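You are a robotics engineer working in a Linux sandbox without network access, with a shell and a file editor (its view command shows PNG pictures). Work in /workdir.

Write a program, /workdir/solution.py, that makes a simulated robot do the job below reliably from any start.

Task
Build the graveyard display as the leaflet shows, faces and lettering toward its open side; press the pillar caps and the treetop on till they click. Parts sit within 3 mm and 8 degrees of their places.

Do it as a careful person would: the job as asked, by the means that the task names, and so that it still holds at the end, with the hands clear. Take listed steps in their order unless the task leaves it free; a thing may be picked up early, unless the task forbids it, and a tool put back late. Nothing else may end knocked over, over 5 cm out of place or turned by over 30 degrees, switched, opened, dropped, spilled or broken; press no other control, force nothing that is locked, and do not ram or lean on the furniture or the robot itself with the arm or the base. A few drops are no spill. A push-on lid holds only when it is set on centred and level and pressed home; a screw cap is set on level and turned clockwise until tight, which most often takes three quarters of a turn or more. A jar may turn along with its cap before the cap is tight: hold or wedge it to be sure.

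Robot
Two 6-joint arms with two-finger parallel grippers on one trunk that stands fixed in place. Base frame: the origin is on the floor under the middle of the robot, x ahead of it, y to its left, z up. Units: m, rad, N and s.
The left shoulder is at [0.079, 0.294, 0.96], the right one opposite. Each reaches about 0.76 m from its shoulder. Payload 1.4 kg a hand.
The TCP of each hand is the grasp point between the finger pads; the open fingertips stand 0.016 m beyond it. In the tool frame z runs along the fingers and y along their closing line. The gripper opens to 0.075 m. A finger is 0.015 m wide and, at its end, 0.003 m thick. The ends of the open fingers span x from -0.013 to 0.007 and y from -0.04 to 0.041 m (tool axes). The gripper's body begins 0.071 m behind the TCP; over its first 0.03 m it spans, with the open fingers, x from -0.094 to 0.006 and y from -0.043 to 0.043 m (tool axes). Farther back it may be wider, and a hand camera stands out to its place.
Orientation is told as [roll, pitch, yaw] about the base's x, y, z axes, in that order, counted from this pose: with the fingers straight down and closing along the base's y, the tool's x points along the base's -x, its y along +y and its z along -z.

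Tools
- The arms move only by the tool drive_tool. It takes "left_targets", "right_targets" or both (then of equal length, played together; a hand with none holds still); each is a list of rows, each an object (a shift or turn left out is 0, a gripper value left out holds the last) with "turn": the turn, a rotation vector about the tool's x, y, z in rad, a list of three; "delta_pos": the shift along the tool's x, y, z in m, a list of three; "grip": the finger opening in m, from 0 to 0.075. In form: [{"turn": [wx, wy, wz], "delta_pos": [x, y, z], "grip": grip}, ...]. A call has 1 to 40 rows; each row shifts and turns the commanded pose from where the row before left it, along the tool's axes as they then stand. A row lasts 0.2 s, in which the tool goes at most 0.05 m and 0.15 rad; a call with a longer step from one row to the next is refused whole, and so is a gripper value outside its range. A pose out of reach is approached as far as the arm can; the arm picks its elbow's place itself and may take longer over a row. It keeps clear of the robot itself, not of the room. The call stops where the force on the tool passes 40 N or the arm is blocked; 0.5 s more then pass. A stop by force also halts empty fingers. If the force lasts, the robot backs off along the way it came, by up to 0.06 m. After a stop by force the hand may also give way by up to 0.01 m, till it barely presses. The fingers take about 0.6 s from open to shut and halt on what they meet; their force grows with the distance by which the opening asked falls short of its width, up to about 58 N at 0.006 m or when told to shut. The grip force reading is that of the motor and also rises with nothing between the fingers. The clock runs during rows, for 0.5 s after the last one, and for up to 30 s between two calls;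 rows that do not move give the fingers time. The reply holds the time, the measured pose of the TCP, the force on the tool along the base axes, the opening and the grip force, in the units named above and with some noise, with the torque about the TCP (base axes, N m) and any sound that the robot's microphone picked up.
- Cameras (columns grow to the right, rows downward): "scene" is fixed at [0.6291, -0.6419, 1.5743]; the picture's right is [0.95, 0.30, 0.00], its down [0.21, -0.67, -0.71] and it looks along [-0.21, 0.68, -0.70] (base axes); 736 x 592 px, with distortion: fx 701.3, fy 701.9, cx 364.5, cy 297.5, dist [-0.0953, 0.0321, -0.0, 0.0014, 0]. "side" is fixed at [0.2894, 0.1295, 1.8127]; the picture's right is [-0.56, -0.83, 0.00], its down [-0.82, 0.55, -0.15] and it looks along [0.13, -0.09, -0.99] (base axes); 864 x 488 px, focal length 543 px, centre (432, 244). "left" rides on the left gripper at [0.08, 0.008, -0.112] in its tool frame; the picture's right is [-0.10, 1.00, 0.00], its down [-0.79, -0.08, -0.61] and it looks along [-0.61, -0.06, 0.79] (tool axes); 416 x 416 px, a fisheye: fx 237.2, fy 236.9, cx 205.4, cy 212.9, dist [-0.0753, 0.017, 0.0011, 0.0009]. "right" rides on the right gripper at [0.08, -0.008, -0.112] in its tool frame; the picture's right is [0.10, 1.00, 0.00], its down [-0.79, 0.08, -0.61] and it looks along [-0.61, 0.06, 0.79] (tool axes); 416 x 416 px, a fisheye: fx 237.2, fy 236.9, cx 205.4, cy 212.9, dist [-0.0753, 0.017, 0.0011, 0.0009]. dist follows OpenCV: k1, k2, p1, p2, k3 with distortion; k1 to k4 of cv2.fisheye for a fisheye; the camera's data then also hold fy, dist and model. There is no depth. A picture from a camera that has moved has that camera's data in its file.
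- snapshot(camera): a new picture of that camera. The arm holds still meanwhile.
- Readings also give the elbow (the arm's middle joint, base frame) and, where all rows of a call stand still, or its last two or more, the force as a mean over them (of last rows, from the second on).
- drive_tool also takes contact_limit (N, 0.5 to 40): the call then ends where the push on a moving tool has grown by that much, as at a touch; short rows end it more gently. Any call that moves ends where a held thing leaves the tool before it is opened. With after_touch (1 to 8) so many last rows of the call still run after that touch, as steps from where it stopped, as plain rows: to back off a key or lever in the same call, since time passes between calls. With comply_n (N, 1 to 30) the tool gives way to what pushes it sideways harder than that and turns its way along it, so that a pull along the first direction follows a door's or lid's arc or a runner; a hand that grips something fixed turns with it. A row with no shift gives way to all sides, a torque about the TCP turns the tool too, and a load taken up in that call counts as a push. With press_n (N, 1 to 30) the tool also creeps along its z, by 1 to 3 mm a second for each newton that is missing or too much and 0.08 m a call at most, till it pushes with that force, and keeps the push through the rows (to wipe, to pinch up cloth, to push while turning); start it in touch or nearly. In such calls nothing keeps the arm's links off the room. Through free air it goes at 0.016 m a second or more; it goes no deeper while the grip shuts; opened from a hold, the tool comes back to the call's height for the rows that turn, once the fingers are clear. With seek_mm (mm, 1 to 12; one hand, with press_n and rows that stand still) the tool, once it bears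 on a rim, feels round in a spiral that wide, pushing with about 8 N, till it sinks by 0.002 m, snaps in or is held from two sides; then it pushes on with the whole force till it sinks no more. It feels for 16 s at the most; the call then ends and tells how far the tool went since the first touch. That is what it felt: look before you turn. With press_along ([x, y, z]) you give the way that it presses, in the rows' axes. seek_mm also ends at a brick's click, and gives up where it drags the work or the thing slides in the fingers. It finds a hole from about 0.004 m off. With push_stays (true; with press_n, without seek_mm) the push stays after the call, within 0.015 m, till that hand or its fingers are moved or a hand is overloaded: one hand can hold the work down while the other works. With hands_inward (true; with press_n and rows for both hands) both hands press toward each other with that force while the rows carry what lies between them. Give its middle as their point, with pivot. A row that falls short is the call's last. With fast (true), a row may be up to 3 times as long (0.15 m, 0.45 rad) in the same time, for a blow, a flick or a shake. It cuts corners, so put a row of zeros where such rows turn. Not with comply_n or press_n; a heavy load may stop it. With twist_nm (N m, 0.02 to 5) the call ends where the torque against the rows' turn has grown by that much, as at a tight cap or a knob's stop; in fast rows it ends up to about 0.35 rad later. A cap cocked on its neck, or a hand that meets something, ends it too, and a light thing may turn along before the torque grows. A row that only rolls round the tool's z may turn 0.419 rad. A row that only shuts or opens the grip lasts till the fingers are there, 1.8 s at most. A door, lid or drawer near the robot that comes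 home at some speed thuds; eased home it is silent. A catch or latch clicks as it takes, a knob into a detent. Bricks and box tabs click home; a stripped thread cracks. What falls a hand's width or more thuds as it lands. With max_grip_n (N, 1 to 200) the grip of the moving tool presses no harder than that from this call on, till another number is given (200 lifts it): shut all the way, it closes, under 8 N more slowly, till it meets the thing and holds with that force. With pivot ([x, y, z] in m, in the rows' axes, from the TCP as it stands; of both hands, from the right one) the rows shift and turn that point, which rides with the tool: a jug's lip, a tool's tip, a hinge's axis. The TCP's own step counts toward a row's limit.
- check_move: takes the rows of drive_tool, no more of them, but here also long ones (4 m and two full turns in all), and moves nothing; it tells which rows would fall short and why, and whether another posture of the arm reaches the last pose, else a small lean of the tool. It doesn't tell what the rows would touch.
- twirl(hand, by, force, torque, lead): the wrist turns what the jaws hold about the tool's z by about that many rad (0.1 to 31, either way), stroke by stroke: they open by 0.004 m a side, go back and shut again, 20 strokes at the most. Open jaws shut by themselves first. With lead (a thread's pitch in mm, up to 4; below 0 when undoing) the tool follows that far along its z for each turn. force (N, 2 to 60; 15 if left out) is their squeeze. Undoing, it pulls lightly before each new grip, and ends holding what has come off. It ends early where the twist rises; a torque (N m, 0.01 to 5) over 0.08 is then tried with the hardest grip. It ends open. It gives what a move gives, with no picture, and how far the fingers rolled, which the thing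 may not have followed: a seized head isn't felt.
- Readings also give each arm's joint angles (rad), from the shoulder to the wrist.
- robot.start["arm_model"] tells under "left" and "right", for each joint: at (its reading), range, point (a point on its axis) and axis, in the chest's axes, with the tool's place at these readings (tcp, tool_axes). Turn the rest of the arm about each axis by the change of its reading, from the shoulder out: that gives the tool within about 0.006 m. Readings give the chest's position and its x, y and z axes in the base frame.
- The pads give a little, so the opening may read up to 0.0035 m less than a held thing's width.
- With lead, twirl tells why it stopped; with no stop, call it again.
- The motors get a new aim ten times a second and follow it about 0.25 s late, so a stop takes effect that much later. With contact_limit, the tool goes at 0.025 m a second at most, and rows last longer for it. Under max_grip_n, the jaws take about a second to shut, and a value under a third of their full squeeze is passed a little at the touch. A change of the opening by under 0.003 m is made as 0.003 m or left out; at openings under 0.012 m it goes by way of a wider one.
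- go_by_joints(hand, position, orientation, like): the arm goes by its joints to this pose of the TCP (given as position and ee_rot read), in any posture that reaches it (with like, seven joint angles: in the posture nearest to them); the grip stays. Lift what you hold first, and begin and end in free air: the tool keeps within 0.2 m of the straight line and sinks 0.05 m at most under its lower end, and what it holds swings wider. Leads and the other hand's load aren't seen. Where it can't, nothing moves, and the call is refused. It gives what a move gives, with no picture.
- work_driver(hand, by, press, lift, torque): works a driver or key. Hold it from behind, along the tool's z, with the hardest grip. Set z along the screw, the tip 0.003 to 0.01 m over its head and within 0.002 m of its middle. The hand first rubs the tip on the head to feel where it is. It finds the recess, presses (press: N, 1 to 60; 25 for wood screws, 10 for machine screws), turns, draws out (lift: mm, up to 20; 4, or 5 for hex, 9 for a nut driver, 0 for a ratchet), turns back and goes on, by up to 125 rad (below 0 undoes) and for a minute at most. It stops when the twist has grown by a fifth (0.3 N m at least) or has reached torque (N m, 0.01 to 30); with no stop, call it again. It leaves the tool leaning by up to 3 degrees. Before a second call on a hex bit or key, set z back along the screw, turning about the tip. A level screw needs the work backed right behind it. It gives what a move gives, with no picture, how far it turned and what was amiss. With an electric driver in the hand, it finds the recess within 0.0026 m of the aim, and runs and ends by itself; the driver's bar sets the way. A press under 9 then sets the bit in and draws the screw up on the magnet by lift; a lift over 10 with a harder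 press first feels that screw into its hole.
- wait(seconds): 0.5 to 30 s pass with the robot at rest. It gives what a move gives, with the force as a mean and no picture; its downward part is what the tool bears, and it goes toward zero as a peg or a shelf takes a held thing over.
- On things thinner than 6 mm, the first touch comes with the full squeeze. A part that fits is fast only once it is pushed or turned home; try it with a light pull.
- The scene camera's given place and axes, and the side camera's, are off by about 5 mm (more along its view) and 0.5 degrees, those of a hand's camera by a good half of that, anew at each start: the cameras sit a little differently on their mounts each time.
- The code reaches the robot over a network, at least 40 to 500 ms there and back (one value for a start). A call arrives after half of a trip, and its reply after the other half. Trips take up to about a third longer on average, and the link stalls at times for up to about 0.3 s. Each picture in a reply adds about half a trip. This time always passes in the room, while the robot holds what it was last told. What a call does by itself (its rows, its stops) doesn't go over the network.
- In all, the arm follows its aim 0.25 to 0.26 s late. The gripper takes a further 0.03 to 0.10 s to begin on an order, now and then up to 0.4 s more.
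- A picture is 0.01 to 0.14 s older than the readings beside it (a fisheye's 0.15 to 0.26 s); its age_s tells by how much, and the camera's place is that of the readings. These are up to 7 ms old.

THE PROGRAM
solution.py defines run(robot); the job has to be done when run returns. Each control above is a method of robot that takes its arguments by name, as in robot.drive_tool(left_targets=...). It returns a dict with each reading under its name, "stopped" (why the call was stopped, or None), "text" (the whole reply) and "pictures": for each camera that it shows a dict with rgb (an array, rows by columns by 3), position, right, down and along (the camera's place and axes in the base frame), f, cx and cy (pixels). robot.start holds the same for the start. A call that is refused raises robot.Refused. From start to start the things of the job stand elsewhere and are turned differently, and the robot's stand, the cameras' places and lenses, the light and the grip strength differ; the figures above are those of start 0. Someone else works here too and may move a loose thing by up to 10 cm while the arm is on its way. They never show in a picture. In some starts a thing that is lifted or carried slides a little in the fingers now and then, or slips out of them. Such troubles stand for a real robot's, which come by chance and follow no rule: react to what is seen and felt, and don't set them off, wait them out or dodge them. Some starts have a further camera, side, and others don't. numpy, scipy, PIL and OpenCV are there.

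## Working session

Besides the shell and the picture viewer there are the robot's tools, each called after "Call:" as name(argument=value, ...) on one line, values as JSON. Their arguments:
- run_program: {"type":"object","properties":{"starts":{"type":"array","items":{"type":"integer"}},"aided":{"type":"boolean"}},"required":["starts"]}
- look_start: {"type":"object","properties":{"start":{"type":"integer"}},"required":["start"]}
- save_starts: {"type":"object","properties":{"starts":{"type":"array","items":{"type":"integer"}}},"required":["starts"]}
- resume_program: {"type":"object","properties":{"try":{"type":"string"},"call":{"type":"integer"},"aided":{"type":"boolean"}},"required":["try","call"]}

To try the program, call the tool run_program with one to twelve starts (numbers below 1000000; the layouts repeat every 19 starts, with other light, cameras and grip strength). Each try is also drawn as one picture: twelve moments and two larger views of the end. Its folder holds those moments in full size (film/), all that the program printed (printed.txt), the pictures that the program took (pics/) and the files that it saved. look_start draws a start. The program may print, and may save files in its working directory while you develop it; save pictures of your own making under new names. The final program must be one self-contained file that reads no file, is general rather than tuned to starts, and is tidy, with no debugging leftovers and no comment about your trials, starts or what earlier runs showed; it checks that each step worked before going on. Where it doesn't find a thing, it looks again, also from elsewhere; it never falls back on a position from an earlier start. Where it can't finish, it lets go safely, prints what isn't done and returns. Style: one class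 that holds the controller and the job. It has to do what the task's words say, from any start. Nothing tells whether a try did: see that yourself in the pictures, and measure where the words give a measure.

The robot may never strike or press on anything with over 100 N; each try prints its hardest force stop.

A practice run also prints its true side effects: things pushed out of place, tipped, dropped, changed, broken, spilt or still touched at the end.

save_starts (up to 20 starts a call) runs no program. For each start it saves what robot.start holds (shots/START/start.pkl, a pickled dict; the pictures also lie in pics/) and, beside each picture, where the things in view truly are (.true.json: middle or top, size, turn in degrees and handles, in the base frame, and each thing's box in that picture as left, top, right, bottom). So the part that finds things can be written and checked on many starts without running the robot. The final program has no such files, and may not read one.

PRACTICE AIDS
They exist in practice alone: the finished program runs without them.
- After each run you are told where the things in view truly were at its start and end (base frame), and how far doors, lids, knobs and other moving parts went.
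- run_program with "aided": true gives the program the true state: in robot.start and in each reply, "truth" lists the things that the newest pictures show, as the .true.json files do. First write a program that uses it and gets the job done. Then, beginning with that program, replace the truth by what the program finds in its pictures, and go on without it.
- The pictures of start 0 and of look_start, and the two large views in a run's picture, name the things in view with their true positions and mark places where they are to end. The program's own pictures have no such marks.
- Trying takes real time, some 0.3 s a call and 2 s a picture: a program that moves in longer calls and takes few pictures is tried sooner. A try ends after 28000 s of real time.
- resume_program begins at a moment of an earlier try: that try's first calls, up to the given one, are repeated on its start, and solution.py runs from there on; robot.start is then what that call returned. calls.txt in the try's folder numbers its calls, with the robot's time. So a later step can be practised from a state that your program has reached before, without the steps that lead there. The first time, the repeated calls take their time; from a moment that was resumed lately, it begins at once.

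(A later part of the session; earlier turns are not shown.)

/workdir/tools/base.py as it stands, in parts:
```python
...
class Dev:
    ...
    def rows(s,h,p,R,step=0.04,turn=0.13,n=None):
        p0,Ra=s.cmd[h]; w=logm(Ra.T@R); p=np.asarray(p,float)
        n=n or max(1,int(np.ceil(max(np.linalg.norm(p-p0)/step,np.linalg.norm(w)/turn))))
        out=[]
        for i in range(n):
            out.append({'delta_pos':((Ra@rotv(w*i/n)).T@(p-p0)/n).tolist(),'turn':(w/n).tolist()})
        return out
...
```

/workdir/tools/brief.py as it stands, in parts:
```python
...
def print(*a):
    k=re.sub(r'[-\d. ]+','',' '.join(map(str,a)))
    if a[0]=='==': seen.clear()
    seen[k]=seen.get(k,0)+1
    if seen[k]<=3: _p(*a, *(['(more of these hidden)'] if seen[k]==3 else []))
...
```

Call:
run_program(starts=[336,337,338,339,340,341,342,343,344,345,346,347])

```text
start 336: the program ran to its end; ended at 1421 s after 656 calls; force stops 0; side effects: none; picture: runs/070_start336/film.png
truly, at the start (base frame, m): display plinth middle [0.376, 0.064, 0.753], turned -86.0 degrees; stone pillar middle [0.293, 0.188, 0.772], turned -106.0 degrees; stone pillar middle [0.313, 0.292, 0.772], turned 161.0 degrees; stone pillar middle [0.544, 0.345, 0.772], turned -51.0 degrees; stone pillar middle [0.59, 0.304, 0.772], turned 29.0 degrees; fence panel middle [0.485, 0.255, 0.766], turned -90.0 degrees; fence panel middle [0.447, 0.255, 0.766], turned -90.0 degrees; fence panel middle [0.409, 0.255, 0.766], turned -90.0 degrees; headstone middle [0.375, -0.125, 0.767], turned 29.0 degrees; stone cross middle [0.45, -0.141, 0.773], turned -90.0 degrees; tree trunk middle [0.45, -0.195, 0.78], turned -90.0 degrees; moss mound middle [0.235, 0.027, 0.753], turned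 -140.0 degrees; orange model pumpkin middle [0.294, -0.089, 0.755], turned -107.0 degrees; yellow model pumpkin middle [0.509, -0.147, 0.752], turned 106.0 degrees; model ghost middle [0.363, -0.236, 0.76], turned -176.0 degrees; tiny doll middle [0.354, -0.168, 0.762], turned -3.0 degrees
truly, at the end (base frame, m): display plinth middle [0.376, 0.063, 0.753], turned -86.0 degrees; stone pillar middle [0.448, 0.0, 0.776], turned 4.0 degrees; stone pillar middle [0.439, 0.136, 0.776], turned 94.0 degrees; stone pillar middle [0.303, 0.127, 0.776], turned -176.0 degrees; stone pillar middle [0.312, -0.009, 0.776], turned 4.0 degrees; fence panel middle [0.38, -0.004, 0.778], turned 4.0 degrees; fence panel middle [0.37, 0.131, 0.778], turned 4.0 degrees; fence panel middle [0.444, 0.069, 0.778], turned -86.0 degrees; headstone middle [0.414, 0.062, 0.771], turned -86.0 degrees; stone cross middle [0.416, 0.024, 0.773], turned -86.0 degrees; tree trunk middle [0.409, 0.102, 0.779], turned -55.0 degrees; moss mound middle [0.379, 0.059, 0.757], turned -86.0 degrees; orange model pumpkin middle [0.373, 0.022, 0.771], turned 106.0 degrees; yellow model pumpkin middle [0.332, 0.097, 0.768], turned -44.0 degrees; model ghost middle [0.371, 0.102, 0.776], turned -85.0 degrees; tiny doll middle [0.327, 0.054, 0.778], turned -85.0 degrees
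Setback: the mound is not where it was.
The graveyard display is built.

start 337: the program ran to its end; ended at 1268 s after 661 calls; force stops 0; side effects: none; picture: runs/070_start337/film.png
truly, at the start (base frame, m): display plinth middle [0.628, 0.05, 0.753], turned -85.0 degrees; stone pillar middle [0.47, 0.09, 0.772], turned -4.0 degrees; stone pillar middle [0.518, 0.202, 0.772], turned 145.0 degrees; stone pillar middle [0.473, 0.355, 0.772], turned -124.0 degrees; stone pillar middle [0.475, -0.022, 0.772], turned -178.0 degrees; fence panel middle [0.685, 0.255, 0.766], turned -90.0 degrees; fence panel middle [0.647, 0.255, 0.766], turned -90.0 degrees; fence panel middle [0.609, 0.255, 0.766], turned -90.0 degrees; headstone middle [0.491, -0.072, 0.767], turned -62.0 degrees; stone cross middle [0.65, -0.141, 0.773], turned -90.0 degrees; tree trunk middle [0.65, -0.195, 0.78], turned -90.0 degrees; moss mound middle [0.44, -0.18, 0.753], turned -103.0 degrees; orange model pumpkin middle [0.589, -0.103, 0.755], turned 155.0 degrees; yellow model pumpkin middle [0.431, -0.014, 0.752], turned -44.0 degrees; model ghost middle [0.506, 0.252, 0.76], turned 99.0 degrees; tiny doll middle [0.445, -0.126, 0.762], turned -110.0 degrees
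truly, at the end (base frame, m): display plinth middle [0.485, 0.086, 0.753], turned -86.0 degrees; stone pillar middle [0.548, 0.158, 0.776], turned 4.0 degrees; stone pillar middle [0.412, 0.149, 0.776], turned -176.0 degrees; stone pillar middle [0.558, 0.023, 0.776], turned -86.0 degrees; stone pillar middle [0.422, 0.013, 0.776], turned -176.0 degrees; fence panel middle [0.48, 0.153, 0.778], turned 4.0 degrees; fence panel middle [0.489, 0.018, 0.778], turned 4.0 degrees; fence panel middle [0.554, 0.091, 0.778], turned -86.0 degrees; headstone middle [0.524, 0.084, 0.771], turned -86.0 degrees; stone cross middle [0.526, 0.047, 0.773], turned -86.0 degrees; tree trunk middle [0.519, 0.124, 0.779], turned -62.0 degrees; moss mound middle [0.49, 0.082, 0.757], turned -86.0 degrees; orange model pumpkin middle [0.482, 0.044, 0.771], turned -177.0 degrees; yellow model pumpkin middle [0.441, 0.119, 0.768], turned 135.0 degrees; model ghost middle [0.48, 0.123, 0.776], turned -88.0 degrees; tiny doll middle [0.437, 0.077, 0.778], turned -85.0 degrees
The graveyard display is built.

start 338: the program ran to its end; ended at 1365 s after 647 calls; force stops 0; side effects: none; picture: runs/070_start338/film.png
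truly, at the start (base frame, m): display plinth middle [0.605, -0.022, 0.753], turned 82.0 degrees; stone pillar middle [0.531, 0.159, 0.772], turned 28.0 degrees; stone pillar middle [0.485, 0.028, 0.772], turned -173.0 degrees; stone pillar middle [0.484, 0.118, 0.772], turned -16.0 degrees; stone pillar middle [0.458, 0.188, 0.772], turned -152.0 degrees; fence panel middle [0.685, 0.155, 0.766], turned -90.0 degrees; fence panel middle [0.647, 0.155, 0.766], turned -90.0 degrees; fence panel middle [0.609, 0.155, 0.766], turned -90.0 degrees; headstone middle [0.443, -0.177, 0.767], turned 121.0 degrees; stone cross middle [0.65, -0.241, 0.773], turned -90.0 degrees; tree trunk middle [0.65, -0.295, 0.78], turned -90.0 degrees; moss mound middle [0.554, -0.244, 0.753], turned 33.0 degrees; orange model pumpkin middle [0.461, -0.039, 0.755], turned -43.0 degrees; yellow model pumpkin middle [0.694, -0.209, 0.752], turned 82.0 degrees; model ghost middle [0.448, -0.104, 0.76], turned -173.0 degrees; tiny doll middle [0.46, -0.274, 0.762], turned -44.0 degrees
truly, at the end (base frame, m): display plinth middle [0.496, 0.007, 0.753], turned 82.0 degrees; stone pillar middle [0.573, 0.064, 0.776], turned -8.0 degrees; stone pillar middle [0.553, -0.071, 0.776], turned 172.0 degrees; stone pillar middle [0.438, 0.084, 0.776], turned -8.0 degrees; stone pillar middle [0.418, -0.051, 0.776], turned 172.0 degrees; fence panel middle [0.506, 0.074, 0.778], turned -9.0 degrees; fence panel middle [0.486, -0.061, 0.778], turned -8.0 degrees; fence panel middle [0.429, 0.017, 0.778], turned -99.0 degrees; headstone middle [0.459, 0.016, 0.771], turned 82.0 degrees; stone cross middle [0.464, 0.054, 0.773], turned -98.0 degrees; tree trunk middle [0.455, -0.024, 0.779],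 turned -27.0 degrees; moss mound middle [0.492, 0.011, 0.757], turned 82.0 degrees; orange model pumpkin middle [0.508, 0.047, 0.771], turned 53.0 degrees; yellow model pumpkin middle [0.532, -0.036, 0.768], turned 83.0 degrees; model ghost middle [0.492, -0.031, 0.776], turned 81.0 degrees; tiny doll middle [0.545, 0.005, 0.778], turned 83.0 degrees
The graveyard display is built.

start 339: the program ran to its end; ended at 1384 s after 628 calls; force stops 0; side effects: none; picture: runs/070_start339/film.png
truly, at the start (base frame, m): display plinth middle [0.546, 0.081, 0.753], turned -92.0 degrees; stone pillar middle [0.662, 0.352, 0.772], turned 143.0 degrees; stone pillar middle [0.357, 0.262, 0.772], turned -5.0 degrees; stone pillar middle [0.418, 0.228, 0.772], turned 111.0 degrees; stone pillar middle [0.448, 0.307, 0.772], turned 26.0 degrees; fence panel middle [0.585, 0.255, 0.766], turned -90.0 degrees; fence panel middle [0.547, 0.255, 0.766], turned -90.0 degrees; fence panel middle [0.509, 0.255, 0.766], turned -90.0 degrees; headstone middle [0.481, -0.067, 0.767], turned 153.0 degrees; stone cross middle [0.55, -0.141, 0.773], turned -90.0 degrees; tree trunk middle [0.55, -0.195, 0.78], turned -90.0 degrees; moss mound middle [0.363, 0.001, 0.753], turned 126.0 degrees; orange model pumpkin middle [0.439, -0.196, 0.755], turned -5.0 degrees; yellow model pumpkin middle [0.613, -0.16, 0.752], turned 120.0 degrees; model ghost middle [0.471, -0.113, 0.76], turned -153.0 degrees; tiny doll middle [0.368, -0.14, 0.762], turned -112.0 degrees
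truly, at the end (base frame, m): display plinth middle [0.422, 0.069, 0.753], turned -89.0 degrees; stone pillar middle [0.355, -0.001, 0.776], turned 91.0 degrees; stone pillar middle [0.488, 0.138, 0.776], turned 1.0 degrees; stone pillar middle [0.491, 0.002, 0.776], turned 90.0 degrees; stone pillar middle [0.352, 0.135, 0.776], turned 1.0 degrees; fence panel middle [0.422, 0.001, 0.778], turned 1.0 degrees; fence panel middle [0.421, 0.136, 0.778], turned 1.0 degrees; fence panel middle [0.49, 0.07, 0.778], turned -89.0 degrees; headstone middle [0.459, 0.065, 0.771], turned -89.0 degrees; stone cross middle [0.461, 0.028, 0.773], turned -89.0 degrees; tree trunk middle [0.457, 0.105, 0.779], turned -43.0 degrees; moss mound middle [0.426, 0.064, 0.757], turned 91.0 degrees; orange model pumpkin middle [0.416, 0.027, 0.771], turned -145.0 degrees; yellow model pumpkin middle [0.379, 0.104, 0.768], turned 158.0 degrees; model ghost middle [0.419, 0.107, 0.776], turned -85.0 degrees; tiny doll middle [0.373, 0.062, 0.778], turned -89.0 degrees
Setback: there is no room for the hand.
The graveyard display is built.

start 340: the program ran to its end; ended at 1558 s after 643 calls; force stops 0; side effects: none; picture: runs/070_start340/film.png
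truly, at the start (base frame, m): display plinth middle [0.567, 0.113, 0.753], turned -90.0 degrees; stone pillar middle [0.413, 0.227, 0.772], turned -149.0 degrees; stone pillar middle [0.507, 0.285, 0.772], turned -49.0 degrees; stone pillar middle [0.499, -0.02, 0.772], turned 74.0 degrees; stone pillar middle [0.503, 0.348, 0.772], turned -59.0 degrees; fence panel middle [0.635, 0.305, 0.766], turned -90.0 degrees; fence panel middle [0.597, 0.305, 0.766], turned -90.0 degrees; fence panel middle [0.559, 0.305, 0.766], turned -90.0 degrees; headstone middle [0.485, 0.231, 0.767], turned -91.0 degrees; stone cross middle [0.6, -0.091, 0.773], turned -90.0 degrees; tree trunk middle [0.6, -0.145, 0.78], turned -90.0 degrees; moss mound middle [0.447, 0.149, 0.753], turned -76.0 degrees; orange model pumpkin middle [0.386, -0.088, 0.755], turned 97.0 degrees; yellow model pumpkin middle [0.378, -0.159, 0.752], turned -115.0 degrees; model ghost middle [0.64, -0.183, 0.76], turned -165.0 degrees; tiny doll middle [0.645, -0.011, 0.762], turned -144.0 degrees
truly, at the end (base frame, m): display plinth middle [0.449, 0.116, 0.753], turned -89.0 degrees; stone pillar middle [0.516, 0.185, 0.776], turned -179.0 degrees; stone pillar middle [0.38, 0.183, 0.776], turned -89.0 degrees; stone pillar middle [0.382, 0.047, 0.776], turned 1.0 degrees; stone pillar middle [0.518, 0.049, 0.776], turned -89.0 degrees; fence panel middle [0.451, 0.048, 0.778], turned 1.0 degrees; fence panel middle [0.447, 0.183, 0.778], turned 1.0 degrees; fence panel middle [0.517, 0.117, 0.778], turned 91.0 degrees; headstone middle [0.487, 0.113, 0.771], turned -89.0 degrees; stone cross middle [0.488, 0.075, 0.773], turned -89.0 degrees; tree trunk middle [0.485, 0.153, 0.779], turned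 24.0 degrees; moss mound middle [0.453, 0.112, 0.757], turned -89.0 degrees; orange model pumpkin middle [0.443, 0.075, 0.771], turned 119.0 degrees; yellow model pumpkin middle [0.406, 0.152, 0.768], turned -51.0 degrees; model ghost middle [0.447, 0.154, 0.776], turned -91.0 degrees; tiny doll middle [0.4, 0.11, 0.778], turned -88.0 degrees
Setback: there is no room for the hand.
The graveyard display is built.

start 341: the program ran to its end; ended at 1390 s after 606 calls; force stops 0; side effects: none; picture: runs/070_start341/film.png
truly, at the start (base frame, m): display plinth middle [0.532, 0.053, 0.753], turned -88.0 degrees; stone pillar middle [0.433, 0.291, 0.772], turned -168.0 degrees; stone pillar middle [0.696, 0.331, 0.772], turned -170.0 degrees; stone pillar middle [0.329, 0.241, 0.772], turned 118.0 degrees; stone pillar middle [0.42, 0.243, 0.772], turned 129.0 degrees; fence panel middle [0.585, 0.255, 0.766], turned -90.0 degrees; fence panel middle [0.547, 0.255, 0.766], turned -90.0 degrees; fence panel middle [0.509, 0.255, 0.766], turned -90.0 degrees; headstone middle [0.39, -0.119, 0.767], turned 172.0 degrees; stone cross middle [0.55, -0.141, 0.773], turned -90.0 degrees; tree trunk middle [0.55, -0.195, 0.78], turned -90.0 degrees; moss mound middle [0.377, -0.012, 0.753], turned -31.0 degrees; orange model pumpkin middle [0.436, -0.174, 0.755], turned 153.0 degrees; yellow model pumpkin middle [0.334, -0.124, 0.752], turned 95.0 degrees; model ghost middle [0.449, 0.19, 0.76], turned -137.0 degrees; tiny doll middle [0.594, -0.071, 0.762], turned -107.0 degrees
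truly, at the end (base frame, m): display plinth middle [0.43, 0.085, 0.753], turned -88.0 degrees; stone pillar middle [0.36, 0.151, 0.776], turned -178.0 degrees; stone pillar middle [0.364, 0.015, 0.776], turned 92.0 degrees; stone pillar middle [0.496, 0.155, 0.776], turned -178.0 degrees; stone pillar middle [0.5, 0.019, 0.776], turned -178.0 degrees; fence panel middle [0.432, 0.017, 0.778], turned 2.0 degrees; fence panel middle [0.428, 0.153, 0.778], turned 2.0 degrees; fence panel middle [0.498, 0.087, 0.778], turned -88.0 degrees; headstone middle [0.468, 0.082, 0.771], turned -89.0 degrees; stone cross middle [0.469, 0.045, 0.773], turned -88.0 degrees; tree trunk middle [0.465, 0.122, 0.779], turned -66.0 degrees; moss mound middle [0.434, 0.081, 0.757], turned -88.0 degrees; orange model pumpkin middle [0.425, 0.043, 0.771], turned 144.0 degrees; yellow model pumpkin middle [0.386, 0.12, 0.768], turned 142.0 degrees; model ghost middle [0.427, 0.122, 0.776], turned -90.0 degrees; tiny doll middle [0.382, 0.078, 0.778], turned -91.0 degrees
The graveyard display is built.

start 342: the program ran to its end; ended at 1191 s after 593 calls; force stops 0; side effects: none; picture: runs/070_start342/film.png
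truly, at the start (base frame, m): display plinth middle [0.567, 0.063, 0.753], turned -90.0 degrees; stone pillar middle [0.355, 0.227, 0.772], turned 8.0 degrees; stone pillar middle [0.445, 0.305, 0.772], turned 159.0 degrees; stone pillar middle [0.509, 0.186, 0.772], turned 110.0 degrees; stone pillar middle [0.401, 0.273, 0.772], turned 6.0 degrees; fence panel middle [0.635, 0.255, 0.766], turned -90.0 degrees; fence panel middle [0.597, 0.255, 0.766], turned -90.0 degrees; fence panel middle [0.559, 0.255, 0.766], turned -90.0 degrees; headstone middle [0.524, -0.148, 0.767], turned -7.0 degrees; stone cross middle [0.6, -0.141, 0.773], turned -90.0 degrees; tree trunk middle [0.6, -0.195, 0.78], turned -90.0 degrees; moss mound middle [0.517, -0.09, 0.753], turned -38.0 degrees; orange model pumpkin middle [0.456, -0.201, 0.755], turned -29.0 degrees; yellow model pumpkin middle [0.404, 0.213, 0.752], turned -120.0 degrees; model ghost middle [0.388, -0.084, 0.76], turned -57.0 degrees; tiny doll middle [0.715, -0.146, 0.762], turned -45.0 degrees
truly, at the end (base frame, m): display plinth middle [0.437, 0.031, 0.753], turned -87.0 degrees; stone pillar middle [0.365, 0.096, 0.776], turned 3.0 degrees; stone pillar middle [0.508, -0.033, 0.776], turned -178.0 degrees; stone pillar middle [0.372, -0.04, 0.776], turned 3.0 degrees; stone pillar middle [0.501, 0.103, 0.776], turned 3.0 degrees; fence panel middle [0.44, -0.037, 0.778], turned 3.0 degrees; fence panel middle [0.434, 0.099, 0.778], turned 3.0 degrees; fence panel middle [0.504, 0.035, 0.778], turned -87.0 degrees; headstone middle [0.475, 0.03, 0.771], turned -87.0 degrees; stone cross middle [0.477, -0.008, 0.773], turned -87.0 degrees; tree trunk middle [0.471, 0.069, 0.779], turned -63.0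 degrees; moss mound middle [0.441, 0.028, 0.757], turned 93.0 degrees; orange model pumpkin middle [0.433, -0.01, 0.771], turned 5.0 degrees; yellow model pumpkin middle [0.392, 0.066, 0.768], turned -170.0 degrees; model ghost middle [0.433, 0.069, 0.776], turned -86.0 degrees; tiny doll middle [0.388, 0.023, 0.778], turned -88.0 degrees
Setback: the doll is not where it was.
The graveyard display is built.

start 343: the program ran to its end; ended at 1167 s after 552 calls; force stops 0; side effects: none; picture: runs/070_start343/film.png
truly, at the start (base frame, m): display plinth middle [0.456, 0.021, 0.753], turned -91.0 degrees; stone pillar middle [0.563, 0.245, 0.772], turned 86.0 degrees; stone pillar middle [0.279, 0.262, 0.772], turned -115.0 degrees; stone pillar middle [0.284, 0.193, 0.772], turned 37.0 degrees; stone pillar middle [0.339, 0.22, 0.772], turned 169.0 degrees; fence panel middle [0.535, 0.205, 0.766], turned -90.0 degrees; fence panel middle [0.497, 0.205, 0.766], turned -90.0 degrees; fence panel middle [0.459, 0.205, 0.766], turned -90.0 degrees; headstone middle [0.567, -0.131, 0.767], turned 146.0 degrees; stone cross middle [0.5, -0.191, 0.773], turned -90.0 degrees; tree trunk middle [0.5, -0.245, 0.78], turned -90.0 degrees; moss mound middle [0.275, -0.075, 0.753], turned -167.0 degrees; orange model pumpkin middle [0.354, -0.195, 0.755], turned -104.0 degrees; yellow model pumpkin middle [0.636, -0.271, 0.752], turned 127.0 degrees; model ghost middle [0.391, -0.1, 0.76], turned 51.0 degrees; tiny doll middle [0.3, -0.212, 0.762], turned 9.0 degrees
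truly, at the end (base frame, m): display plinth middle [0.456, 0.021, 0.753], turned -91.0 degrees; stone pillar middle [0.387, -0.046, 0.776], turned -2.0 degrees; stone pillar middle [0.389, 0.09, 0.776], turned 89.0 degrees; stone pillar middle [0.523, -0.048, 0.776], turned -91.0 degrees; stone pillar middle [0.525, 0.087, 0.776], turned -91.0 degrees; fence panel middle [0.455, -0.047, 0.778], turned -1.0 degrees; fence panel middle [0.458, 0.089, 0.778], turned -1.0 degrees; fence panel middle [0.524, 0.02, 0.778], turned -91.0 degrees; headstone middle [0.494, 0.016, 0.771], turned -91.0 degrees; stone cross middle [0.493, -0.022, 0.773], turned -91.0 degrees; tree trunk middle [0.493, 0.056, 0.779], turned -66.0 degrees; moss mound middle [0.459, 0.017, 0.757], turned -91.0 degrees; orange model pumpkin middle [0.449, -0.021, 0.771], turned -67.0 degrees; yellow model pumpkin middle [0.415, 0.057, 0.768], turned -167.0 degrees; model ghost middle [0.454, 0.059, 0.776], turned -89.0 degrees; tiny doll middle [0.407, 0.016, 0.778], turned -91.0 degrees
Setback: the yellow pumpkin is not where it was.
The graveyard display is built.

start 344: the program ran to its end; ended at 1314 s after 582 calls; force stops 0; side effects: none; picture: runs/070_start344/film.png
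truly, at the start (base frame, m): display plinth middle [0.498, 0.115, 0.753], turned -92.0 degrees; stone pillar middle [0.278, 0.394, 0.772], turned 77.0 degrees; stone pillar middle [0.293, 0.256, 0.772], turned 135.0 degrees; stone pillar middle [0.368, 0.201, 0.772], turned -70.0 degrees; stone pillar middle [0.356, 0.293, 0.772], turned 171.0 degrees; fence panel middle [0.535, 0.305, 0.766], turned -90.0 degrees; fence panel middle [0.497, 0.305, 0.766], turned -90.0 degrees; fence panel middle [0.459, 0.305, 0.766], turned -90.0 degrees; headstone middle [0.546, -0.015, 0.745], turned -30.0 degrees; stone cross middle [0.5, -0.091, 0.773], turned -90.0 degrees; tree trunk middle [0.5, -0.145, 0.78], turned -90.0 degrees; moss mound middle [0.307, 0.011, 0.753], turned -82.0 degrees; orange model pumpkin middle [0.304, 0.173, 0.755], turned -43.0 degrees; yellow model pumpkin middle [0.308, 0.062, 0.752], turned -43.0 degrees; model ghost middle [0.361, 0.032, 0.76], turned 139.0 degrees; tiny doll middle [0.287, -0.097, 0.762], turned 135.0 degrees
truly, at the end (base frame, m): display plinth middle [0.498, 0.115, 0.753], turned -92.0 degrees; stone pillar middle [0.432, 0.185, 0.776], turned -92.0 degrees; stone pillar middle [0.427, 0.049, 0.776], turned 88.0 degrees; stone pillar middle [0.568, 0.18, 0.776], turned -2.0 degrees; stone pillar middle [0.564, 0.044, 0.776], turned 88.0 degrees; fence panel middle [0.496, 0.047, 0.778], turned 178.0 degrees; fence panel middle [0.5, 0.183, 0.778], turned -2.0 degrees; fence panel middle [0.566, 0.112, 0.778], turned -92.0 degrees; headstone middle [0.535, 0.109, 0.771], turned -92.0 degrees; stone cross middle [0.535, 0.071, 0.773], turned -92.0 degrees; tree trunk middle [0.535, 0.15, 0.779], turned -60.0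 degrees; moss mound middle [0.501, 0.111, 0.757], turned -92.0 degrees; orange model pumpkin middle [0.49, 0.073, 0.771], turned -90.0 degrees; yellow model pumpkin middle [0.456, 0.152, 0.768], turned -59.0 degrees; model ghost middle [0.497, 0.152, 0.776], turned -91.0 degrees; tiny doll middle [0.449, 0.11, 0.778], turned -92.0 degrees
The graveyard display is built.

start 345: the program ran to its end; ended at 1289 s after 544 calls; force stops 0; side effects: none; picture: runs/070_start345/film.png
truly, at the start (base frame, m): display plinth middle [0.494, 0.046, 0.753], turned -89.0 degrees; stone pillar middle [0.405, 0.186, 0.772], turned -5.0 degrees; stone pillar middle [0.285, 0.21, 0.772], turned -171.0 degrees; stone pillar middle [0.321, 0.288, 0.772], turned -166.0 degrees; stone pillar middle [0.267, 0.292, 0.772], turned 152.0 degrees; fence panel middle [0.535, 0.255, 0.766], turned -90.0 degrees; fence panel middle [0.497, 0.255, 0.766], turned -90.0 degrees; fence panel middle [0.459, 0.255, 0.766], turned -90.0 degrees; headstone middle [0.425, -0.131, 0.767], turned 92.0 degrees; stone cross middle [0.5, -0.141, 0.773], turned -90.0 degrees; tree trunk middle [0.5, -0.195, 0.78], turned -90.0 degrees; moss mound middle [0.274, -0.113, 0.753], turned -52.0 degrees; orange model pumpkin middle [0.325, -0.113, 0.755], turned -89.0 degrees; yellow model pumpkin middle [0.403, -0.198, 0.752], turned -156.0 degrees; model ghost middle [0.368, -0.076, 0.76], turned -90.0 degrees; tiny doll middle [0.572, -0.122, 0.762], turned -49.0 degrees
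truly, at the end (base frame, m): display plinth middle [0.494, 0.045, 0.753], turned -89.0 degrees; stone pillar middle [0.562, 0.114, 0.776], turned 1.0 degrees; stone pillar middle [0.563, -0.022, 0.776], turned 90.0 degrees; stone pillar middle [0.426, 0.112, 0.776], turned -180.0 degrees; stone pillar middle [0.427, -0.024, 0.776], turned -179.0 degrees; fence panel middle [0.495, -0.023, 0.778], turned 1.0 degrees; fence panel middle [0.494, 0.113, 0.778], turned 1.0 degrees; fence panel middle [0.562, 0.045, 0.778], turned -89.0 degrees; headstone middle [0.532, 0.042, 0.771], turned -89.0 degrees; stone cross middle [0.533, 0.004, 0.773], turned -90.0 degrees; tree trunk middle [0.53, 0.081, 0.779], turned -67.0 degrees; moss mound middle [0.499, 0.041, 0.757], turned -89.0 degrees; orange model pumpkin middle [0.489, 0.004, 0.771], turned 104.0 degrees; yellow model pumpkin middle [0.452, 0.081, 0.768], turned -122.0 degrees; model ghost middle [0.492, 0.083, 0.776], turned -91.0 degrees; tiny doll middle [0.446, 0.039, 0.778], turned -90.0 degrees
The graveyard display is built.

start 346: the program ran to its end; ended at 1189 s after 585 calls; force stops 0; side effects: none; picture: runs/070_start346/film.png
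truly, at the start (base frame, m): display plinth middle [0.52, 0.167, 0.753], turned -92.0 degrees; stone pillar middle [0.385, 0.191, 0.772], turned 154.0 degrees; stone pillar middle [0.327, 0.304, 0.772], turned -155.0 degrees; stone pillar middle [0.44, 0.357, 0.772], turned -11.0 degrees; stone pillar middle [0.617, 0.284, 0.772], turned -142.0 degrees; fence panel middle [0.585, 0.355, 0.766], turned -90.0 degrees; fence panel middle [0.547, 0.355, 0.766], turned -90.0 degrees; fence panel middle [0.509, 0.355, 0.766], turned -90.0 degrees; headstone middle [0.495, 0.009, 0.767], turned 91.0 degrees; stone cross middle [0.55, -0.041, 0.773], turned -90.0 degrees; tree trunk middle [0.55, -0.095, 0.78], turned -90.0 degrees; moss mound middle [0.433, -0.12, 0.753], turned -119.0 degrees; orange model pumpkin middle [0.369, -0.081, 0.755], turned 141.0 degrees; yellow model pumpkin middle [0.345, -0.002, 0.752], turned -145.0 degrees; model ghost middle [0.351, 0.15, 0.76], turned -175.0 degrees; tiny doll middle [0.591, 0.04, 0.762], turned -76.0 degrees
truly, at the end (base frame, m): display plinth middle [0.48, 0.191, 0.753], turned -93.0 degrees; stone pillar middle [0.415, 0.262, 0.776], turned -3.0 degrees; stone pillar middle [0.551, 0.255, 0.776], turned -93.0 degrees; stone pillar middle [0.545, 0.119, 0.776], turned -2.0 degrees; stone pillar middle [0.409, 0.126, 0.776], turned 177.0 degrees; fence panel middle [0.477, 0.122, 0.778], turned 177.0 degrees; fence panel middle [0.484, 0.259, 0.778], turned 177.0 degrees; fence panel middle [0.548, 0.188, 0.778], turned 87.0 degrees; headstone middle [0.518, 0.184, 0.771], turned -92.0 degrees; stone cross middle [0.516, 0.147, 0.773], turned -93.0 degrees; tree trunk middle [0.518, 0.225, 0.779], turned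 -75.0 degrees; moss mound middle [0.484, 0.186, 0.757], turned -93.0 degrees; orange model pumpkin middle [0.471, 0.15, 0.771], turned 160.0 degrees; yellow model pumpkin middle [0.439, 0.229, 0.768], turned 59.0 degrees; model ghost middle [0.48, 0.229, 0.776], turned -89.0 degrees; tiny doll middle [0.432, 0.187, 0.778], turned -92.0 degrees
The graveyard display is built.

start 347: the program ran to its end; ended at 1528 s after 676 calls; force stops 0; side effects: none; picture: runs/070_start347/film.png
truly, at the start (base frame, m): display plinth middle [0.589, 0.019, 0.753], turned -84.0 degrees; stone pillar middle [0.446, 0.264, 0.772], turned 17.0 degrees; stone pillar middle [0.463, 0.009, 0.772], turned -19.0 degrees; stone pillar middle [0.461, 0.156, 0.772], turned 29.0 degrees; stone pillar middle [0.429, 0.196, 0.772], turned -172.0 degrees; fence panel middle [0.635, 0.205, 0.766], turned -90.0 degrees; fence panel middle [0.597, 0.205, 0.766], turned -90.0 degrees; fence panel middle [0.559, 0.205, 0.766], turned -90.0 degrees; headstone middle [0.712, -0.264, 0.767], turned -148.0 degrees; stone cross middle [0.6, -0.191, 0.773], turned -90.0 degrees; tree trunk middle [0.6, -0.245, 0.78], turned -90.0 degrees; moss mound middle [0.458, -0.101, 0.753], turned 85.0 degrees; orange model pumpkin middle [0.39, -0.07, 0.755], turned 146.0 degrees; yellow model pumpkin middle [0.485, -0.268, 0.752], turned -168.0 degrees; model ghost middle [0.658, -0.222, 0.76], turned -119.0 degrees; tiny doll middle [0.655, -0.303, 0.762], turned -24.0 degrees
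truly, at the end (base frame, m): display plinth middle [0.447, 0.015, 0.753], turned -84.0 degrees; stone pillar middle [0.522, -0.046, 0.776], turned 6.0 degrees; stone pillar middle [0.386, -0.06, 0.776], turned -84.0 degrees; stone pillar middle [0.372, 0.075, 0.776], turned 5.0 degrees; stone pillar middle [0.508, 0.089, 0.776], turned -174.0 degrees; fence panel middle [0.454, -0.053, 0.778], turned 6.0 degrees; fence panel middle [0.44, 0.082, 0.778], turned 6.0 degrees; fence panel middle [0.515, 0.022, 0.778], turned -84.0 degrees; headstone middle [0.485, 0.015, 0.771], turned -84.0 degrees; stone cross middle [0.489, -0.023, 0.773], turned -84.0 degrees; tree trunk middle [0.479, 0.054, 0.779], turned -62.0 degrees; moss mound middle [0.452, 0.012, 0.757], turned 96.0 degrees; orange model pumpkin middle [0.445, -0.027, 0.771], turned -22.0 degrees; yellow model pumpkin middle [0.401, 0.047, 0.768], turned 42.0 degrees; model ghost middle [0.441, 0.053, 0.776], turned -84.0 degrees; tiny doll middle [0.399, 0.003, 0.778], turned -82.0 degrees
Setback: the fingers do not get to the fence.
The graveyard display is built.
```

```bash
cd /workdir && python tools/ends.py 070 2 && ls runs/070_start336 runs/070_start336/film && for d in runs/070_*; do echo $d $(grep -c snap $d/calls.txt) $(grep -ci "thud" $d/calls.txt) $(grep -ci "left the tool" $d/calls.txt); done; head -5 runs/070_start336/calls.txt | cut -c1-300
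```

```text
runs/070_start336:
calls.txt
film
film.png
pics
printed.txt
solution.py

runs/070_start336/film:
00_0s.png
01_48s.png
02_89s.png
03_136s.png
04_212s.png
05_315s.png
06_508s.png
07_714s.png
08_931s.png
09_1091s.png
10_1282s.png
11_1421s.png
runs/070_start336 179 0 0
runs/070_start337 167 0 0
runs/070_start338 176 0 0
runs/070_start339 172 0 0
runs/070_start340 175 0 0
runs/070_start341 159 0 0
runs/070_start342 160 0 0
runs/070_start343 152 0 0
runs/070_start344 160 0 0
runs/070_start345 156 0 0
runs/070_start346 158 0 0
runs/070_start347 182 0 0
1 4.8 s drive_tool
2 10.3 s drive_tool
3 17.1 s drive_tool
4 17.2 s snapshot
5 22.8 s drive_tool
```

View /workdir/tmp/a.png

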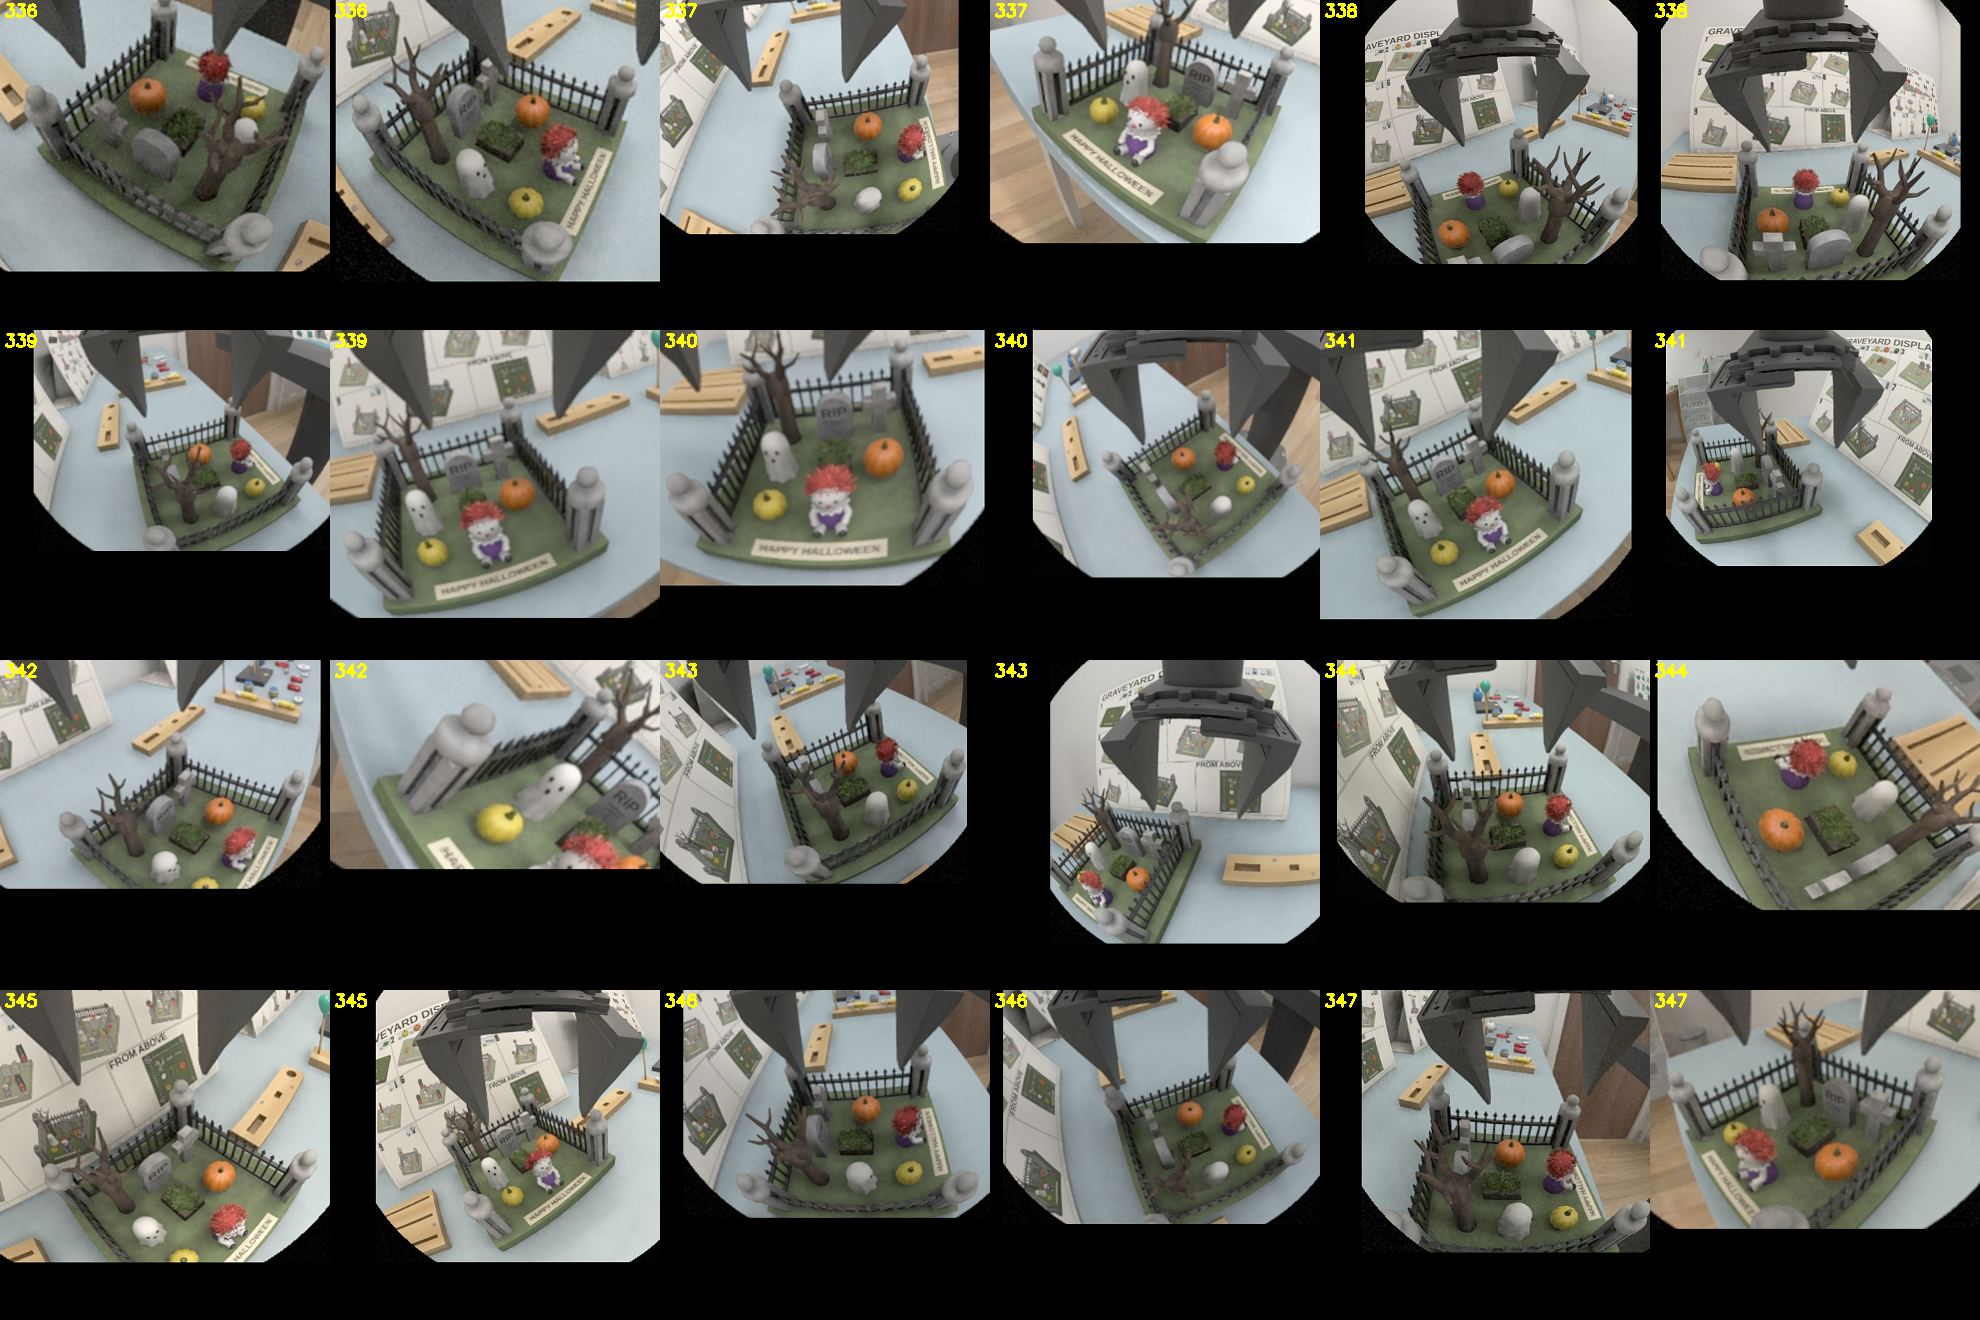

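```bash
cd /workdir && cat > tools/measure.py <<'E'
# measure.py FILE: lines "start: x y yaw | 4 pillars | 3 fences | headstone cross trunk mound orange yellow ghost doll" (mm, deg; x y z yaw each)
import sys,numpy as np
P=[(-68,68),(68,68),(-68,-68),(68,-68)]; F=[(0,68,0),(-68,0,90),(68,0,90)]
O=[('headstone',4,38,771,360),('cross',42,38,773,180),('trunk',-36,36,779,0),('mound',4,4,757,180),('orange',42,-6,771,0),('yellow',-36,-42,768,0),('ghost',-38,-2,776,360),('doll',6,-49.5,778,360)]
w=lambda a,p:(a+p/2)%p-p/2
for line in open(sys.argv[1]):
    name,rest=line.split(':'); v=np.array(rest.replace('|',' ').split(),float); px,py,pyaw=v[:3]; rows=v[3:].reshape(15,4)
    c,s=np.cos(np.radians(pyaw)),np.sin(np.radians(pyaw)); loc=(rows[:,:2]-(px,py))@np.array([[c,-s],[s,c]]); out=[]
    for k,(l,r) in enumerate(zip(loc,rows)):
        if k<4: n,d,dz,a='pillar',min(np.hypot(*(l-p)) for p in P),r[2]-776,w(r[3]-pyaw,90)
        elif k<7: f=min(F,key=lambda f:np.hypot(*(l-f[:2]))); n,d,dz,a='fence',np.hypot(*(l-f[:2])),r[2]-778,w(r[3]-pyaw-f[2],180)
        else: n,x,y,z,p=O[k-7]; d,dz,a=np.hypot(*(l-(x,y))),r[2]-z,w(r[3]-pyaw,p) if p else 0
        out.append((n,d,dz,a))
    d=max(out,key=lambda o:o[1]); a=max(out,key=lambda o:abs(o[3]))
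    print(name,'worst shift %.1f mm (%s), height %d mm, turn %d deg (%s)'%(d[1],d[0],max(abs(o[2]) for o in out),a[3],a[0]))
E
cat > tmp/true070.txt <<'E'
336: 376 63 -86 | 448 0 776 4 439 136 776 94 303 127 776 -176 312 -9 776 4 | 380 -4 778 4 370 131 778 4 444 69 778 -86 | 414 62 771 -86 416 24 773 -86 409 102 779 -55 379 59 757 -86 373 22 771 106 332 97 768 -44 371 102 776 -85 327 54 778 -85
337: 485 86 -86 | 548 158 776 4 412 149 776 -176 558 23 776 -86 422 13 776 -176 | 480 153 778 4 489 18 778 4 554 91 778 -86 | 524 84 771 -86 526 47 773 -86 519 124 779 -62 490 82 757 -86 482 44 771 -177 441 119 768 135 480 123 776 -88 437 77 778 -85
338: 496 7 82 | 573 64 776 -8 553 -71 776 172 438 84 776 -8 418 -51 776 172 | 506 74 778 -9 486 -61 778 -8 429 17 778 -99 | 459 16 771 82 464 54 773 -98 455 -24 779 -27 492 11 757 82 508 47 771 53 532 -36 768 83 492 -31 776 81 545 5 778 83
339: 422 69 -89 | 355 -1 776 91 488 138 776 1 491 2 776 90 352 135 776 1 | 422 1 778 1 421 136 778 1 490 70 778 -89 | 459 65 771 -89 461 28 773 -89 457 105 779 -43 426 64 757 91 416 27 771 -145 379 104 768 158 419 107 776 -85 373 62 778 -89
340: 449 116 -89 | 516 185 776 -179 380 183 776 -89 382 47 776 1 518 49 776 -89 | 451 48 778 1 447 183 778 1 517 117 778 91 | 487 113 771 -89 488 75 773 -89 485 153 779 24 453 112 757 -89 443 75 771 119 406 152 768 -51 447 154 776 -91 400 110 778 -88
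341: 430 85 -88 | 360 151 776 -178 364 15 776 92 496 155 776 -178 500 19 776 -178 | 432 17 778 2 428 153 778 2 498 87 778 -88 | 468 82 771 -89 469 45 773 -88 465 122 779 -66 434 81 757 -88 425 43 771 144 386 120 768 142 427 122 776 -90 382 78 778 -91
342: 437 31 -87 | 365 96 776 3 508 -33 776 -178 372 -40 776 3 501 103 776 3 | 440 -37 778 3 434 99 778 3 504 35 778 -87 | 475 30 771 -87 477 -8 773 -87 471 69 779 -63 441 28 757 93 433 -10 771 5 392 66 768 -170 433 69 776 -86 388 23 778 -88
343: 456 21 -91 | 387 -46 776 -2 389 90 776 89 523 -48 776 -91 525 87 776 -91 | 455 -47 778 -1 458 89 778 -1 524 20 778 -91 | 494 16 771 -91 493 -22 773 -91 493 56 779 -66 459 17 757 -91 449 -21 771 -67 415 57 768 -167 454 59 776 -89 407 16 778 -91
344: 498 115 -92 | 432 185 776 -92 427 49 776 88 568 180 776 -2 564 44 776 88 | 496 47 778 178 500 183 778 -2 566 112 778 -92 | 535 109 771 -92 535 71 773 -92 535 150 779 -60 501 111 757 -92 490 73 771 -90 456 152 768 -59 497 152 776 -91 449 110 778 -92
345: 494 45 -89 | 562 114 776 1 563 -22 776 90 426 112 776 -180 427 -24 776 -179 | 495 -23 778 1 494 113 778 1 562 45 778 -89 | 532 42 771 -89 533 4 773 -90 530 81 779 -67 499 41 757 -89 489 4 771 104 452 81 768 -122 492 83 776 -91 446 39 778 -90
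346: 480 191 -93 | 415 262 776 -3 551 255 776 -93 545 119 776 -2 409 126 776 177 | 477 122 778 177 484 259 778 177 548 188 778 87 | 518 184 771 -92 516 147 773 -93 518 225 779 -75 484 186 757 -93 471 150 771 160 439 229 768 59 480 229 776 -89 432 187 778 -92
347: 447 15 -84 | 522 -46 776 6 386 -60 776 -84 372 75 776 5 508 89 776 -174 | 454 -53 778 6 440 82 778 6 515 22 778 -84 | 485 15 771 -84 489 -23 773 -84 479 54 779 -62 452 12 757 96 445 -27 771 -22 401 47 768 42 441 53 776 -84 399 3 778 -82
E
python tools/measure.py tmp/true070.txt
```

```text
336 worst shift 1.3 mm (orange), height 0 mm, turn 1 deg (ghost)
337 worst shift 1.2 mm (fence), height 0 mm, turn -2 deg (ghost)
338 worst shift 1.6 mm (yellow), height 0 mm, turn -1 deg (fence)
339 worst shift 1.3 mm (headstone), height 0 mm, turn 4 deg (ghost)
340 worst shift 1.3 mm (orange), height 0 mm, turn -2 deg (ghost)
341 worst shift 1.5 mm (doll), height 0 mm, turn -3 deg (doll)
342 worst shift 1.7 mm (yellow), height 0 mm, turn -1 deg (pillar)
343 worst shift 0.9 mm (mound), height 0 mm, turn 2 deg (ghost)
344 worst shift 1.4 mm (yellow), height 0 mm, turn 1 deg (ghost)
345 worst shift 1.6 mm (doll), height 0 mm, turn -2 deg (ghost)
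346 worst shift 1.8 mm (doll), height 0 mm, turn 4 deg (ghost)
347 worst shift 1.0 mm (doll), height 0 mm, turn 2 deg (doll)
```

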